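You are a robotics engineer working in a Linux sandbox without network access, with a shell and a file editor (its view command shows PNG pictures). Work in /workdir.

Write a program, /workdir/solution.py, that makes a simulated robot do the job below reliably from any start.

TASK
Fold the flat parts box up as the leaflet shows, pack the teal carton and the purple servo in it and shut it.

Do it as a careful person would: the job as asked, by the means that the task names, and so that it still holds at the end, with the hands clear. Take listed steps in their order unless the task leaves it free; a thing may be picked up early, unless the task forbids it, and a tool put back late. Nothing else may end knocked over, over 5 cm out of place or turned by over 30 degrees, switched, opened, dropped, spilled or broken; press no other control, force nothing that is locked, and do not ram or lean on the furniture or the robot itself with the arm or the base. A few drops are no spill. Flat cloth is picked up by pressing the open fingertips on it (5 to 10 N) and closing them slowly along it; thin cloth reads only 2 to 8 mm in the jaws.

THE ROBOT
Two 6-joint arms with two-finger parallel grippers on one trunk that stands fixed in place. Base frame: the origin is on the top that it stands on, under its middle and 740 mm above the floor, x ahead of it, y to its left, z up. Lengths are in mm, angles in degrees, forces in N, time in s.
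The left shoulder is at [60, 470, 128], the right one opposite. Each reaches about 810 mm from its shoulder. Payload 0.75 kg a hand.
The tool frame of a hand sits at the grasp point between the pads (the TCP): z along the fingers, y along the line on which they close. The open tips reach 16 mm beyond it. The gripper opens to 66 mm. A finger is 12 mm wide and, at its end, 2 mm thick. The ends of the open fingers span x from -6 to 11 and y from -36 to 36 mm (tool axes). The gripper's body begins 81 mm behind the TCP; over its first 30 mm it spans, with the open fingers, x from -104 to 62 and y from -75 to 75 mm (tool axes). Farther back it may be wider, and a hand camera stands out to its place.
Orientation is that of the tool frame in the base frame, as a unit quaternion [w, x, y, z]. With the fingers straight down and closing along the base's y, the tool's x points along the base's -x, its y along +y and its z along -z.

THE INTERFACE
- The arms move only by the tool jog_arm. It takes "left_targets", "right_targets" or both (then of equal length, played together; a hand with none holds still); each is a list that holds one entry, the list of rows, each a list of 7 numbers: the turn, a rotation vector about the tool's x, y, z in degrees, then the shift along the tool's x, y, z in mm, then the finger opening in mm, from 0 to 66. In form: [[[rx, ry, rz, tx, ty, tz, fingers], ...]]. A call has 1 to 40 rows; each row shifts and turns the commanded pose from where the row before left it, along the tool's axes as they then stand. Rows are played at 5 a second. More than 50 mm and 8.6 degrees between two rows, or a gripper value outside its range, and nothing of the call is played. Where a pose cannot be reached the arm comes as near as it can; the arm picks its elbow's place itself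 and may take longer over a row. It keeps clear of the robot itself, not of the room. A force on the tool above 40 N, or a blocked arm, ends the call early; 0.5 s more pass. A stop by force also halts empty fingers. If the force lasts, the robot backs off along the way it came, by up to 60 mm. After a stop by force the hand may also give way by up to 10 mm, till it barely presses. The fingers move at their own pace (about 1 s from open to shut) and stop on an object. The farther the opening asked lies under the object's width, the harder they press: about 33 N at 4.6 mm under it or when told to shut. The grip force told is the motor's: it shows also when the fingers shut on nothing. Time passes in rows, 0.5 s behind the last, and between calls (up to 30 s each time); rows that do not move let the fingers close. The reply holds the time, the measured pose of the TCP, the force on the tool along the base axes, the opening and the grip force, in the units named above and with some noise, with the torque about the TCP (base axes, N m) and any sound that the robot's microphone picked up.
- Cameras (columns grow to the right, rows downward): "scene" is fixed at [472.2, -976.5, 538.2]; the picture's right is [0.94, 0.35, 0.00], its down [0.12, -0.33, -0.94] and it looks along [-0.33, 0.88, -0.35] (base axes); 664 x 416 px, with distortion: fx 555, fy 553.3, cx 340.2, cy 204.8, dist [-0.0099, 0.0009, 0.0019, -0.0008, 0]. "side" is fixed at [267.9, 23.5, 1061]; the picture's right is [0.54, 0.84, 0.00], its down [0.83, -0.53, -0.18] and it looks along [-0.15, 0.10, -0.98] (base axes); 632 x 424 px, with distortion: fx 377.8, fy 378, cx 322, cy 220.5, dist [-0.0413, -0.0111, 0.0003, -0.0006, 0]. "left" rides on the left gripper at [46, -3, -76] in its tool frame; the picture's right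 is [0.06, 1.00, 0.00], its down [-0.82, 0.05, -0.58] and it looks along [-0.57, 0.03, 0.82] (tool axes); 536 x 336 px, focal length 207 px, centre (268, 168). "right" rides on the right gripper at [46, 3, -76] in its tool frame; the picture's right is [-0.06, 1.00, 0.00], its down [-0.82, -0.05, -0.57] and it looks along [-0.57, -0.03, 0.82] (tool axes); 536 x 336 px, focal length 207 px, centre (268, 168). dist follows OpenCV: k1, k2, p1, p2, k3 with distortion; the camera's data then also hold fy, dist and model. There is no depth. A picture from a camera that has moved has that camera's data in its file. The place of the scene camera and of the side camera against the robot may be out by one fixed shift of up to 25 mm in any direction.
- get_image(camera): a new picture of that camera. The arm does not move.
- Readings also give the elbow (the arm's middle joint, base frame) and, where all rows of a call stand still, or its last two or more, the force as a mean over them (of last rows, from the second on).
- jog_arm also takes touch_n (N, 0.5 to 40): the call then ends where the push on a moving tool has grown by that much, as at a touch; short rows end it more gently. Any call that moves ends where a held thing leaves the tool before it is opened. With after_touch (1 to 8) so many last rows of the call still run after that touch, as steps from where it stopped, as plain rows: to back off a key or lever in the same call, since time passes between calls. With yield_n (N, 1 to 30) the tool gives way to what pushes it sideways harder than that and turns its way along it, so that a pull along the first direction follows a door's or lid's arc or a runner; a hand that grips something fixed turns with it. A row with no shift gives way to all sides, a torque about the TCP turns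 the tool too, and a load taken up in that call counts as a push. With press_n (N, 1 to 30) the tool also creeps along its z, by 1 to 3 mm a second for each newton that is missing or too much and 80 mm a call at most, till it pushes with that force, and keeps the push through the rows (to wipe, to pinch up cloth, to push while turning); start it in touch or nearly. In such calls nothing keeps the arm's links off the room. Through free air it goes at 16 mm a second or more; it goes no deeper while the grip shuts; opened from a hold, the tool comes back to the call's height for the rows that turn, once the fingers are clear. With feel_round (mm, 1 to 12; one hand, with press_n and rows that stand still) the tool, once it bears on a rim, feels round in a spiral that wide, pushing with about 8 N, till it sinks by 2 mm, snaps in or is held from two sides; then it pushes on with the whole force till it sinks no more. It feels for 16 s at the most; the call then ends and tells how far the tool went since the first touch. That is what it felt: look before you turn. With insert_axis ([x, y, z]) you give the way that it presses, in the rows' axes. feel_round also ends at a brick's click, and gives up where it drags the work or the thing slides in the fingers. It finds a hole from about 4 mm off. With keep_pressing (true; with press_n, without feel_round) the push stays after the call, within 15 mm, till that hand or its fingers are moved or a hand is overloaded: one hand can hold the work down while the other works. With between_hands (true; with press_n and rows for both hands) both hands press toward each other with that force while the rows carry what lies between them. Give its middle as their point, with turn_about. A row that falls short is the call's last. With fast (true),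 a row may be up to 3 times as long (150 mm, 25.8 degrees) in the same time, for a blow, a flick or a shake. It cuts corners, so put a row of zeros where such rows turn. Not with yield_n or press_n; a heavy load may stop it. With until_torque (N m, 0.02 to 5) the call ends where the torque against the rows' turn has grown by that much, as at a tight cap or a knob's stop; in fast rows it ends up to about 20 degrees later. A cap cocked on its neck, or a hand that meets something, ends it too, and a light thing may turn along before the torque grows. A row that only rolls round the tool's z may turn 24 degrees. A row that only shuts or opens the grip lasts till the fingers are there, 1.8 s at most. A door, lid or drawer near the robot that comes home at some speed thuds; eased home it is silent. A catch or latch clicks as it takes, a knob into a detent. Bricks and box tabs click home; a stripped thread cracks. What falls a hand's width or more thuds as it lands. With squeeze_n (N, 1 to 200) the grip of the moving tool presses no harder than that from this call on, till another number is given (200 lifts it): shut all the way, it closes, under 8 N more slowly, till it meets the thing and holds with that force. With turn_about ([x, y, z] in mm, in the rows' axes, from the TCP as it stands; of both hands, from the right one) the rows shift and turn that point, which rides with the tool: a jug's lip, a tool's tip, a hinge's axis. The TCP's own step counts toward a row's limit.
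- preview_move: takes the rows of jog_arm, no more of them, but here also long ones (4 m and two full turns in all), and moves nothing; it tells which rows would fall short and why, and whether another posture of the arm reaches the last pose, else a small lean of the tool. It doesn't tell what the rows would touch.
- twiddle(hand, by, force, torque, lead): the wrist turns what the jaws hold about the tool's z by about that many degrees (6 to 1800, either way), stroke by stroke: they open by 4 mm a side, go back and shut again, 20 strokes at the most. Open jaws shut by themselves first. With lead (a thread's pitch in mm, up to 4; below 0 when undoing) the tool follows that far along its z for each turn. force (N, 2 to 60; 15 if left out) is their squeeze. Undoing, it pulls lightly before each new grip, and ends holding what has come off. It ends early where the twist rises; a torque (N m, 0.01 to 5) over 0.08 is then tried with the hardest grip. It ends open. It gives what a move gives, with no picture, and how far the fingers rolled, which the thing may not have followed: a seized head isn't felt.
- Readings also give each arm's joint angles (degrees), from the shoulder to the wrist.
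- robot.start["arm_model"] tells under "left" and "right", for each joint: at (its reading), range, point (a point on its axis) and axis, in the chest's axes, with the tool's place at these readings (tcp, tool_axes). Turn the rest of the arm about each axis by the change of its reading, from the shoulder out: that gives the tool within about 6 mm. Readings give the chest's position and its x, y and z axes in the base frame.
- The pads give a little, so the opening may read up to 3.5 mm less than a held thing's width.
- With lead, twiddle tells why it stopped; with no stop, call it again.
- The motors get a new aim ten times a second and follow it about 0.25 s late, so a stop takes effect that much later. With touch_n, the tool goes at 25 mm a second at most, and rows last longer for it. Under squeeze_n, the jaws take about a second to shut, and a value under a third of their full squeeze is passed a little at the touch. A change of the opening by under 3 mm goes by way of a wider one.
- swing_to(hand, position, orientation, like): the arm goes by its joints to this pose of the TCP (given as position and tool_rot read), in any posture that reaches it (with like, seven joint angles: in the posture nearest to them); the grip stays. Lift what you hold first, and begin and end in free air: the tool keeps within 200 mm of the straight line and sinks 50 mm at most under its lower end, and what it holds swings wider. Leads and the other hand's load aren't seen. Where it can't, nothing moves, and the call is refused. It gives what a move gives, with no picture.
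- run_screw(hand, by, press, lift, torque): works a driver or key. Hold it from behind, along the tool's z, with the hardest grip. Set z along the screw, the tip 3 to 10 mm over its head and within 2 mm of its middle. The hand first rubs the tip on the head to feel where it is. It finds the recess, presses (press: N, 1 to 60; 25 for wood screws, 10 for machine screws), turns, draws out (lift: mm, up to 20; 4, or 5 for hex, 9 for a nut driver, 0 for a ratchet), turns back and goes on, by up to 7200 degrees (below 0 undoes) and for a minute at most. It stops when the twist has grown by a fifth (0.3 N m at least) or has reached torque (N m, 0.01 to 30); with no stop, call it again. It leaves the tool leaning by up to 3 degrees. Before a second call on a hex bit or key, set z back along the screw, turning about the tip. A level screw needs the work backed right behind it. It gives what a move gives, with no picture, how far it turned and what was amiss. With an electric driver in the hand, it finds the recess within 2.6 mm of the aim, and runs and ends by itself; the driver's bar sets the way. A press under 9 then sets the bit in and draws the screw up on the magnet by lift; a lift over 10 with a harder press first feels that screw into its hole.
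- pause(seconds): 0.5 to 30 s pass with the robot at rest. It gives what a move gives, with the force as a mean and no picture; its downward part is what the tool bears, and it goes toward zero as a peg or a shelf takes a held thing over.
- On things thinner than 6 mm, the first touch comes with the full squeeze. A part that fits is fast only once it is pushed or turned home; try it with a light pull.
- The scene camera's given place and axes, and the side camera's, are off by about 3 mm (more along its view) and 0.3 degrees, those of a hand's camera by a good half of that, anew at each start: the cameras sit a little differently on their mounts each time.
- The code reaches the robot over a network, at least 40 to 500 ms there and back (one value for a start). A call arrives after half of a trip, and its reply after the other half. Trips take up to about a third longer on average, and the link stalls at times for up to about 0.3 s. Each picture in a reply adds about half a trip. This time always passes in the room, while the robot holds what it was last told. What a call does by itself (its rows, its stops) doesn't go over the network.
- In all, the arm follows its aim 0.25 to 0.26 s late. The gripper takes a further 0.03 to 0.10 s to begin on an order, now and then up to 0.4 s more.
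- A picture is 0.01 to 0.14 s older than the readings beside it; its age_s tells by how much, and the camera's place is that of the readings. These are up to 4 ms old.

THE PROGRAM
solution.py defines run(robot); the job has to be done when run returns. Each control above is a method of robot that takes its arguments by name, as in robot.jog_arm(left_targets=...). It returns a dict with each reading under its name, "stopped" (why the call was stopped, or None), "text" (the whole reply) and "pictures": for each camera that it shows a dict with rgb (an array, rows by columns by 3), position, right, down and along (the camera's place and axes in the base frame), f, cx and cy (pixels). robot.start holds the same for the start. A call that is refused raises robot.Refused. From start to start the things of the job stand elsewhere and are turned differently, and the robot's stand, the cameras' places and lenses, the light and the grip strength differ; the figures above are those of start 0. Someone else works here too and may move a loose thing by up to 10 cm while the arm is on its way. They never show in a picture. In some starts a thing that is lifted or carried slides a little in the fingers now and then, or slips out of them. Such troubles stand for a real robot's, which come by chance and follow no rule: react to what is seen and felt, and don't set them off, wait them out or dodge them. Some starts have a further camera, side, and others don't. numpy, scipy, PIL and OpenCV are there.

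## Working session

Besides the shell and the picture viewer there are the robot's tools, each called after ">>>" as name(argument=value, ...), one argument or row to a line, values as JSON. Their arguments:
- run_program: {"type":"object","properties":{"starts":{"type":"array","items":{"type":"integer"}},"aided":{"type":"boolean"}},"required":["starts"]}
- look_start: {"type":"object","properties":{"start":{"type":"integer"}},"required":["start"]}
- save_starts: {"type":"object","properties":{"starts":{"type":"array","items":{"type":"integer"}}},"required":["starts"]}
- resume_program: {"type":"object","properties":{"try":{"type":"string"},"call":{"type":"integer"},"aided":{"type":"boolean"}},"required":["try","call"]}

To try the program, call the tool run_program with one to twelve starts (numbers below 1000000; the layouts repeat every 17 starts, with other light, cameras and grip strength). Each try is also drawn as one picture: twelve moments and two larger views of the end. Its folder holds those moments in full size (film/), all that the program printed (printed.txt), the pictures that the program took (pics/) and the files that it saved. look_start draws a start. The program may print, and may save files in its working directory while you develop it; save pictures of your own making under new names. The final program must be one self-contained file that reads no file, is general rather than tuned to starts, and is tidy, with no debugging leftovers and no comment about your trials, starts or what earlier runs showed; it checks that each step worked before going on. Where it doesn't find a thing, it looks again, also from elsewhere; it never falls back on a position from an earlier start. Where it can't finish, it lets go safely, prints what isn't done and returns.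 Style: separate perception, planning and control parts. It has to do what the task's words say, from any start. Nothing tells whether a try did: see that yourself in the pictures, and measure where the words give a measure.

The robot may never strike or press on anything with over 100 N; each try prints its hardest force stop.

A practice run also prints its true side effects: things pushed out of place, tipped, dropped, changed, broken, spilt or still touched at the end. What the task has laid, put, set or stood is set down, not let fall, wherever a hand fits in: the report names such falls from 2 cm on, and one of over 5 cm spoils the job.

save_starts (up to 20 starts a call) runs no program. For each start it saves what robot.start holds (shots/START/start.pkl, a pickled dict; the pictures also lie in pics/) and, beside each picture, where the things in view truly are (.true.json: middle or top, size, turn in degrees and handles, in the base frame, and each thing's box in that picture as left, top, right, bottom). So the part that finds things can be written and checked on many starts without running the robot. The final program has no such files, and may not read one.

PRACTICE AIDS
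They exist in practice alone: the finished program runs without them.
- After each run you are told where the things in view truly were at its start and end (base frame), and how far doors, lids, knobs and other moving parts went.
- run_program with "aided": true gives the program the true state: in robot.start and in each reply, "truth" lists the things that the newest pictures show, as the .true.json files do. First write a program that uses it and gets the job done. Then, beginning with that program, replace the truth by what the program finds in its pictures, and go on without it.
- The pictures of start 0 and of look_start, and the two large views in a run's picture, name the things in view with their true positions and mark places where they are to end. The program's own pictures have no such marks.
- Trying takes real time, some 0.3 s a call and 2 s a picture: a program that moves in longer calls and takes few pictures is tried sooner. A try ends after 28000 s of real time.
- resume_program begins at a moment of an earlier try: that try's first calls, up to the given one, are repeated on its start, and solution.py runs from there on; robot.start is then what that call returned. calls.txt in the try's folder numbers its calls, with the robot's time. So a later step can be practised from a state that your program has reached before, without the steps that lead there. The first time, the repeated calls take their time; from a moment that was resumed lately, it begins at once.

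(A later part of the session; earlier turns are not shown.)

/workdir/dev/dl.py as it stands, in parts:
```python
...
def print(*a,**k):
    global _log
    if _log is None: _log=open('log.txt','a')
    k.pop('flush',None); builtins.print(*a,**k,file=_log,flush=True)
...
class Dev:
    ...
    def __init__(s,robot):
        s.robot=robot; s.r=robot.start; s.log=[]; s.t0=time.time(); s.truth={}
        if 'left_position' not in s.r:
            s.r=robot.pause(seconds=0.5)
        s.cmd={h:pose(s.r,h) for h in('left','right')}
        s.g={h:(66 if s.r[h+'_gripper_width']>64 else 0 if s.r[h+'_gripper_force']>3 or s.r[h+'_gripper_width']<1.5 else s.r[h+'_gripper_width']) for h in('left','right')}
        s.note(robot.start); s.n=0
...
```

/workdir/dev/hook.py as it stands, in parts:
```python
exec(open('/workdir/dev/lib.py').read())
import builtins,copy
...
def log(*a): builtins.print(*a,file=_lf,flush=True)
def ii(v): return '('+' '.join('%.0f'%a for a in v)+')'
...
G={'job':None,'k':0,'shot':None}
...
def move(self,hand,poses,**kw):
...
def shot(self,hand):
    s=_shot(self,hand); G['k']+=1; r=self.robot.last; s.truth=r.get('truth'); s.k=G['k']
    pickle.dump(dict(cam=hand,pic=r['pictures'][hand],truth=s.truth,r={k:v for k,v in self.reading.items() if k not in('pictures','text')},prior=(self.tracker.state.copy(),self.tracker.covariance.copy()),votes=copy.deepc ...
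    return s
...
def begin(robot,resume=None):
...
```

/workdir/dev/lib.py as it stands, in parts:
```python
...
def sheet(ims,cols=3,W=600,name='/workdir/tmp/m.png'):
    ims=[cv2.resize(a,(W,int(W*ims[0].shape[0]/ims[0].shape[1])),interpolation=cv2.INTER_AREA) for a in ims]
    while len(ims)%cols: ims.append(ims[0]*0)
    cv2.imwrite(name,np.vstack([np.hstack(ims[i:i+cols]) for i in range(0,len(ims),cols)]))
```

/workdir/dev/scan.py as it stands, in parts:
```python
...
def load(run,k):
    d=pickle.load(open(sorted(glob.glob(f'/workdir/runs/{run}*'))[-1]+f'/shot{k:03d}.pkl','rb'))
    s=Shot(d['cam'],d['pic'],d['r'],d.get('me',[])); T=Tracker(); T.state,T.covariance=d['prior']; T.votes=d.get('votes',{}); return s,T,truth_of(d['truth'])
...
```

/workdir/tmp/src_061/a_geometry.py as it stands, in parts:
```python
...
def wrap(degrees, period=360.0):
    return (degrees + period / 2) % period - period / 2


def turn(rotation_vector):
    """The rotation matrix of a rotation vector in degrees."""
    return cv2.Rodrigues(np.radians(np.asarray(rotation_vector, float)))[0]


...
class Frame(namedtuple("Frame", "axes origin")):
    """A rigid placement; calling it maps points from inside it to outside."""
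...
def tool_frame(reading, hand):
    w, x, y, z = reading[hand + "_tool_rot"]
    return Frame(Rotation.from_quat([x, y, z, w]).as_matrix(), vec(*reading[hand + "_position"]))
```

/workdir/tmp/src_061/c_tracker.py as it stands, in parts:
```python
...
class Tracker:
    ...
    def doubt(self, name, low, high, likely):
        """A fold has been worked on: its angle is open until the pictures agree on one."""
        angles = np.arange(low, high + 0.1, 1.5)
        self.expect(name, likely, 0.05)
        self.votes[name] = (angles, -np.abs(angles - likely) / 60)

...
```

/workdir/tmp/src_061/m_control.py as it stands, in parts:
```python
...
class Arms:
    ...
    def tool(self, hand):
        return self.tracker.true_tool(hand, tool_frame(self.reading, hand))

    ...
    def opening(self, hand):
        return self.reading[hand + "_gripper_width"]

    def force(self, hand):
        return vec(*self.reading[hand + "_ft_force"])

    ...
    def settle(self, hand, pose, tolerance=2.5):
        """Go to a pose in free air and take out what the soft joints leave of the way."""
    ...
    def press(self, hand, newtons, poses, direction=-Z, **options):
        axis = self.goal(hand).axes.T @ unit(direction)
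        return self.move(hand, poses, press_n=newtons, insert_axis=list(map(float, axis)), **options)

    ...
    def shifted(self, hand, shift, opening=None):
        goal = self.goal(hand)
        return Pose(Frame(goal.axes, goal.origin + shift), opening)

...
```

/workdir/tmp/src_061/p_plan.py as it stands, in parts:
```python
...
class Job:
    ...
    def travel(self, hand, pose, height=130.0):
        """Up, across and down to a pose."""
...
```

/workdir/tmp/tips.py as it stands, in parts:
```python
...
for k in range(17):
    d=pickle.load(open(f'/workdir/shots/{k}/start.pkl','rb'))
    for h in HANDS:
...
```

View /workdir/tmp/m.png

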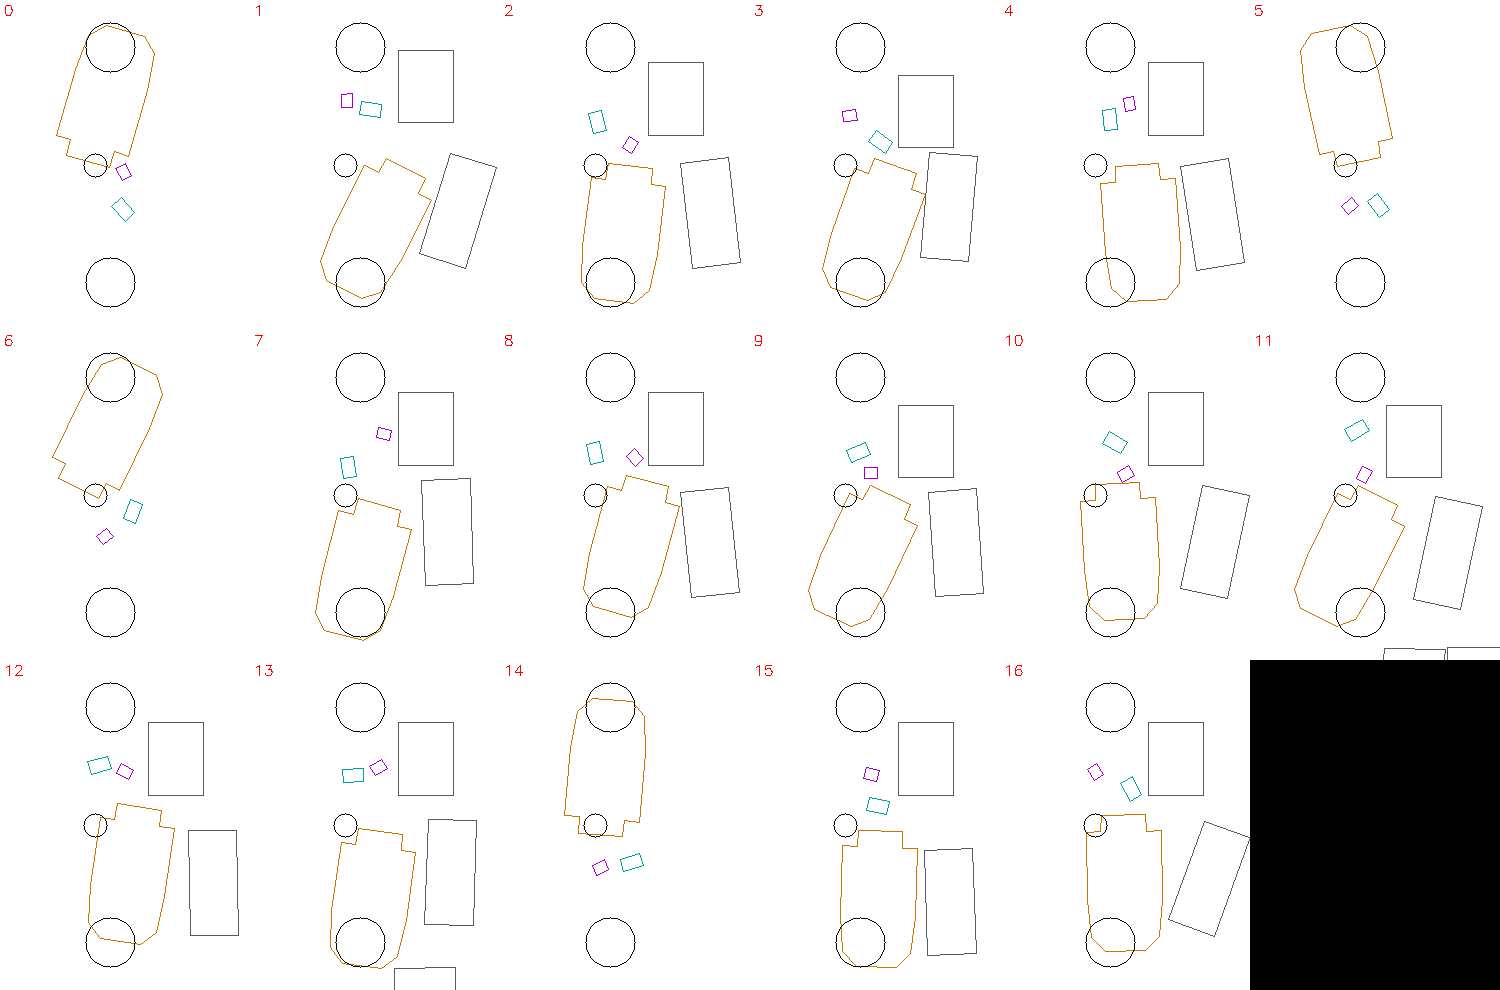

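```bash
cd /workdir; cat > tmp/sh.py <<'E'
exec(open('/workdir/dev/lib.py').read())
cam=sys.argv[1]; ims=[]
for k in range(17):
    s=pickle.load(open(f'shots/{k}/start.pkl','rb')); p=s['pictures'].get(cam)
    if p is None: print(k,'none'); continue
    a=p['rgb'][...,::-1].copy(); cv2.putText(a,str(k),(5,30),0,1,(0,255,255),2); ims.append(a)
    if cam=='scene': print(k,np.rint(p['position']),np.rint(s['left_position']),np.rint(s['right_position']),list(s['pictures']))
sheet(ims,4,480,'/workdir/tmp/m2.png')
E
python3 tmp/sh.py scene
```

```text
0 [ 472. -976.  538.] [332. 450. 261.] [289.  13. 205.] ['scene', 'right', 'left', 'side']
1 [-269. 1096.  589.] [337. 102. 206.] [ 360. -210.  207.] ['scene', 'right', 'left', 'side']
2 [-1056.  1199.   780.] [397. 470. 284.] [ 273. -353.  290.] ['scene', 'right', 'left', 'side']
3 [-608. 1296.  603.] [288.  -3. 205.] [ 306. -338.  310.] ['scene', 'right', 'left', 'side']
4 [-602.  861.  482.] [352.  27. 205.] [ 270. -229.  326.] ['scene', 'right', 'left', 'side']
5 [-437. -531.  412.] [370. 450. 228.] [289.  13. 208.] ['scene', 'right', 'left', 'side']
6 [ 980. -965.  433.] [334. 464. 264.] [ 395. -470.  203.] ['scene', 'right', 'left', 'side']
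7 [-298.  632.  382.] [347.  59. 205.] [ 341. -315.  307.] ['scene', 'right', 'left', 'side']
8 [-654.  819.  462.] [360. 213. 230.] [341. -88. 206.] ['scene', 'right', 'left', 'side']
9 [-161.  602.  468.] [288.  -8. 204.] [ 322. -396.  296.] ['scene', 'right', 'left', 'side']
10 [-146.  713.  428.] [327. 132. 232.] [ 329. -124.  206.] ['scene', 'right', 'left', 'side']
11 [-319.  874.  333.] [395. 471. 222.] [ 302. -463.  229.] ['scene', 'right', 'left', 'side']
12 [-254.  710.  324.] [302. 183. 244.] [ 331. -121.  206.] ['scene', 'right', 'left', 'side']
13 [-294.  590.  520.] [288.  10. 205.] [ 369. -410.  272.] ['scene', 'right', 'left', 'side']
14 [1174. -594.  697.] [315. 349. 304.] [ 395. -470.  203.] ['scene', 'right', 'left', 'side']
15 [-381.  940.  359.] [288.   6. 204.] [ 344. -362.  299.] ['scene', 'right', 'left', 'side']
16 [-222.  774.  352.] [350. 228. 241.] [ 336. -107.  205.] ['scene', 'right', 'left', 'side']
```

View /workdir/tmp/m2.png

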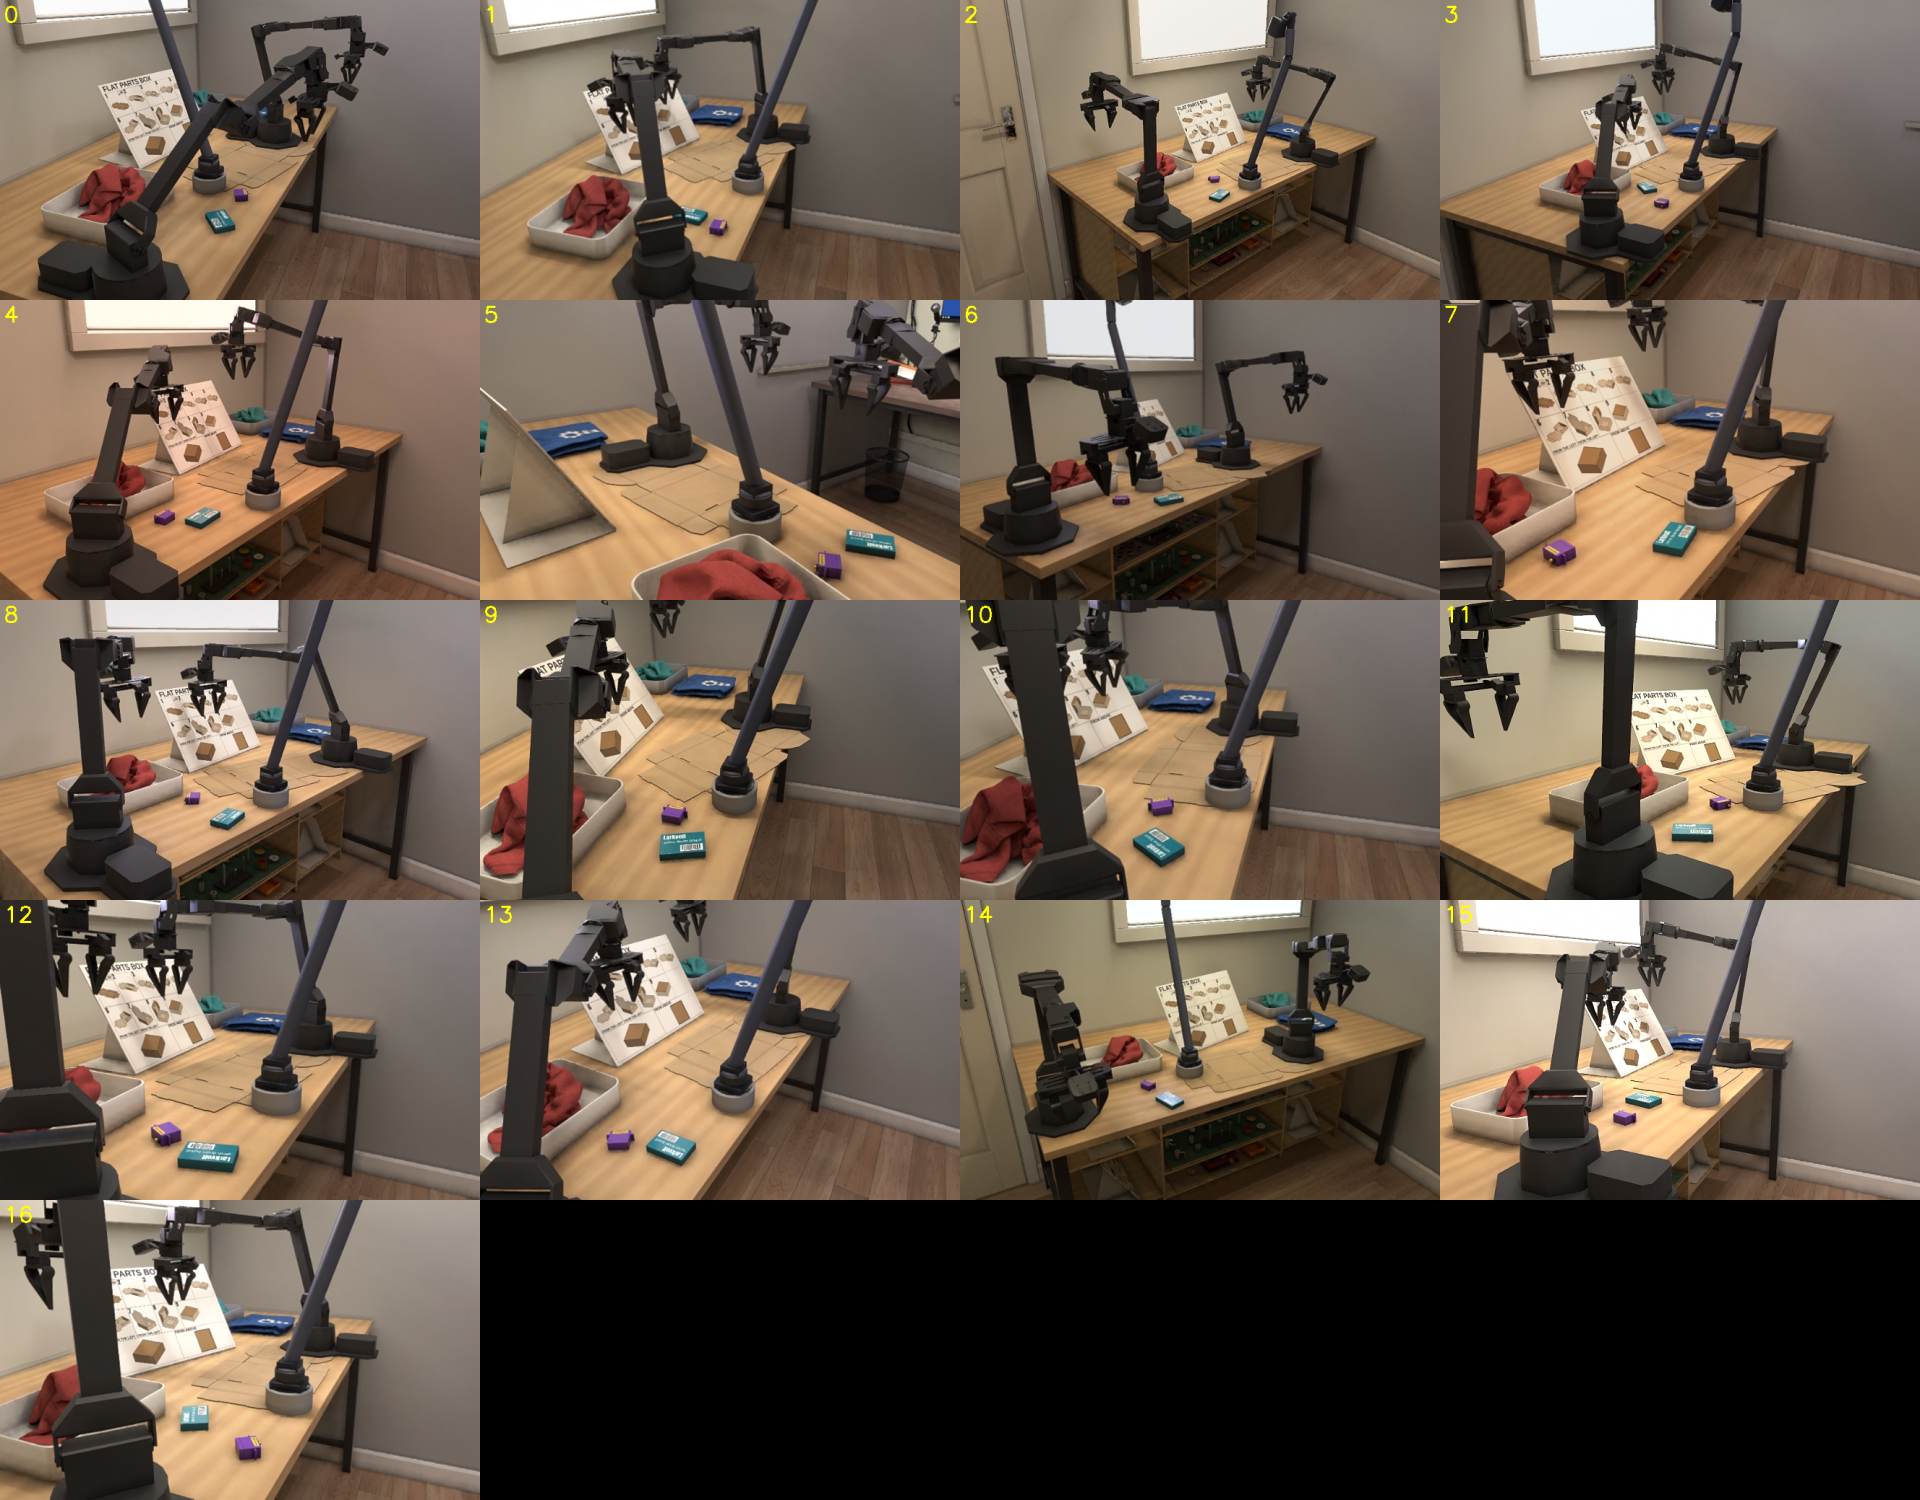

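```bash
cd /workdir; for r in runs/*; do n=$(ls $r/shot*.pkl 2>/dev/null | wc -l); [ $n -gt 0 ] && echo -n "$(basename $r | sed 's/start//'):$n "; done; echo; ls runs/014_* -d; ls runs/014_start0 runs/014_start0/pics 2>/dev/null| head -40; du -sh runs; df -h /workdir | tail -1; nproc; python3 -c "
import pickle
for r in ('030','040','050'):
    import glob
    f=sorted(glob.glob(f'runs/{r}*/shot*.pkl'))
    if f: d=pickle.load(open(f[0],'rb')); print(r,list(d),len(d['prior'][0]))
"
```

```text
003_4:10 004_12:8 005_12:21 006_12:14 007_12:11 008_12:12 009_12:14 010_12:5 011_12:14 012_12:14 013_12:21 013_29:21 014_0:28 014_25:28 014_44:28 015_12:14 016_12:12 017_12:19 018_12:16 018_4:15 019_4:8 020_12:17 020_4:18 021_12:18 022_12:25 022_4:30 023_12:23 023_4:24 024_12:23 024_4:24 025_12:32 025_4:22 026_12:16 026_4:25 027_12:14 027_4:14 028_12:16 028_4:16 029_12:24 029_4:19 030_4:11 031_12:20 031_4:16 032_12:16 032_4:22 033_12:19 033_4:18 034_12:21 034_4:24 035_12:26 035_4:29 036_4:7 037_4:4 038_4:9 039_4:2 040_4:3 041_4:10 042_4:10 043_4:9 044_4:13 045_4:12 046_4:11 047_12:12 047_4:9 048_12:35 048_4:18 049_12:17 049_4:8 050_12:23 050_4:24 051_12:35 051_4:32 052_12:10 053_12:4 054_12:7 055_12:5 056_12:8 057_12:3 058_12:4 059_12:7 060_12:5 061_12:2 
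runs/014_start0
runs/014_start25
runs/014_start44
runs/014_start0:
arm.pkl
calls.txt
film
film.png
log.txt
moves.pkl
pics
printed.txt
shot001_left.pkl
shot002_left.pkl
shot003_left.pkl
shot004_left.pkl
shot005_left.pkl
shot006_left.pkl
shot007_left.pkl
shot008_left.pkl
shot009_left.pkl
shot010_left.pkl
shot011_left.pkl
shot012_left.pkl
shot013_left.pkl
shot014_left.pkl
shot015_right.pkl
shot016_right.pkl
shot017_right.pkl
shot018_right.pkl
shot019_right.pkl
shot020_right.pkl
shot021_right.pkl
shot022_right.pkl
shot023_right.pkl
shot024_right.pkl
shot025_right.pkl
shot026_right.pkl
shot027_right.pkl
shot028_right.pkl
solution.py

runs/014_start0/pics:
1.7G	runs
/dev/vda        252G  3.2G   78G   4% /
2
030 ['cam', 'pic', 'truth', 'r', 'prior', 'votes', 'me'] 33
040 ['cam', 'pic', 'truth', 'r', 'prior', 'votes', 'me'] 33
050 ['cam', 'pic', 'truth', 'r', 'prior', 'votes', 'me'] 33
```

```bash
cd /workdir; cat > solution.py <<'E'
exec(open('/workdir/dev/hook.py').read())
def run(robot):
    G['maxfails']=9; G['quiet']=1
    j=begin(robot); a=j.arms
    def pose(h,tip,roll=0,lean=0,op=OPEN):
        s=1 if h=='left' else -1
        ax=turn(s*lean*X)@turn(roll*Z)@np.column_stack([s*Y,s*X,-Z])
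        return Pose(Frame(ax,vec(*tip)-ax@vec(0,0,TIP)),op)
    for h in HANDS:
        s=1 if h=='left' else -1
        a.move(h,[pose(h,(130,s*250,195),0,8),STILL],step=48,free=True)
    for h in HANDS: a.shot(h)
    tr={t['name']:t for t in robot.start['truth']}
    N,F=HANDS if tr['flat parts box']['centre'][1]>0 else HANDS[::-1]; s=1 if N=='left' else -1
    a.move(N,[pose(N,(130,s*215,140),0,8),STILL],free=True); a.shot(N)
    for n in('teal carton','purple servo'):
        t=tr[n]; x,y=t['centre'][:2]; opts=[wrap(t['yaw']-90,180)]; opts.append(opts[0]-180*np.sign(opts[0]))
        def cost(r):
            f=pose(F,(x,y,0),r).frame; b=f(vec(-104,0,-96)); return abs(r)/3+3*max(0,110-np.hypot(*b[:2]))
        r=min(opts,key=cost); lean=-np.interp(np.hypot(x,y),(100,170),(14,0))
        j.travel(F,pose(F,(x,y,75),r,lean)); sh=a.shot(F)
        t2=[u for u in sh.truth if u['name']==n]; log(n,(x,y),t['yaw'],'roll',round(r),t2 and t2[0]['centre'])
        if t2: x,y=t2[0]['centre'][:2]
        a.settle(F,pose(F,(x,y,32),r,lean)); a.shot(F)
        a.move(F,[pose(F,(x,y,8),r,lean)],step=10); a.press(F,3,[STILL]*7); log('  touch',ii(a.tool(F)(vec(0,0,TIP))),ii(a.force(F)))
        a.move(F,[a.shifted(F,Z*3),Pose(None,0),STILL]); log('  grip',a.opening(F))
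        a.move(F,[a.shifted(F,Z*40),STILL],step=12); sh=a.shot(F); log('  up',a.opening(F),ii(a.tool(F)(vec(0,0,TIP))),[(u['centre'],u['tilt']) for u in sh.truth if u['name']==n])
        a.move(F,[a.shifted(F,-Z*40),Pose(None,OPEN),STILL,a.shifted(F,Z*40)],step=12)
E
```

```text
(no output)
```

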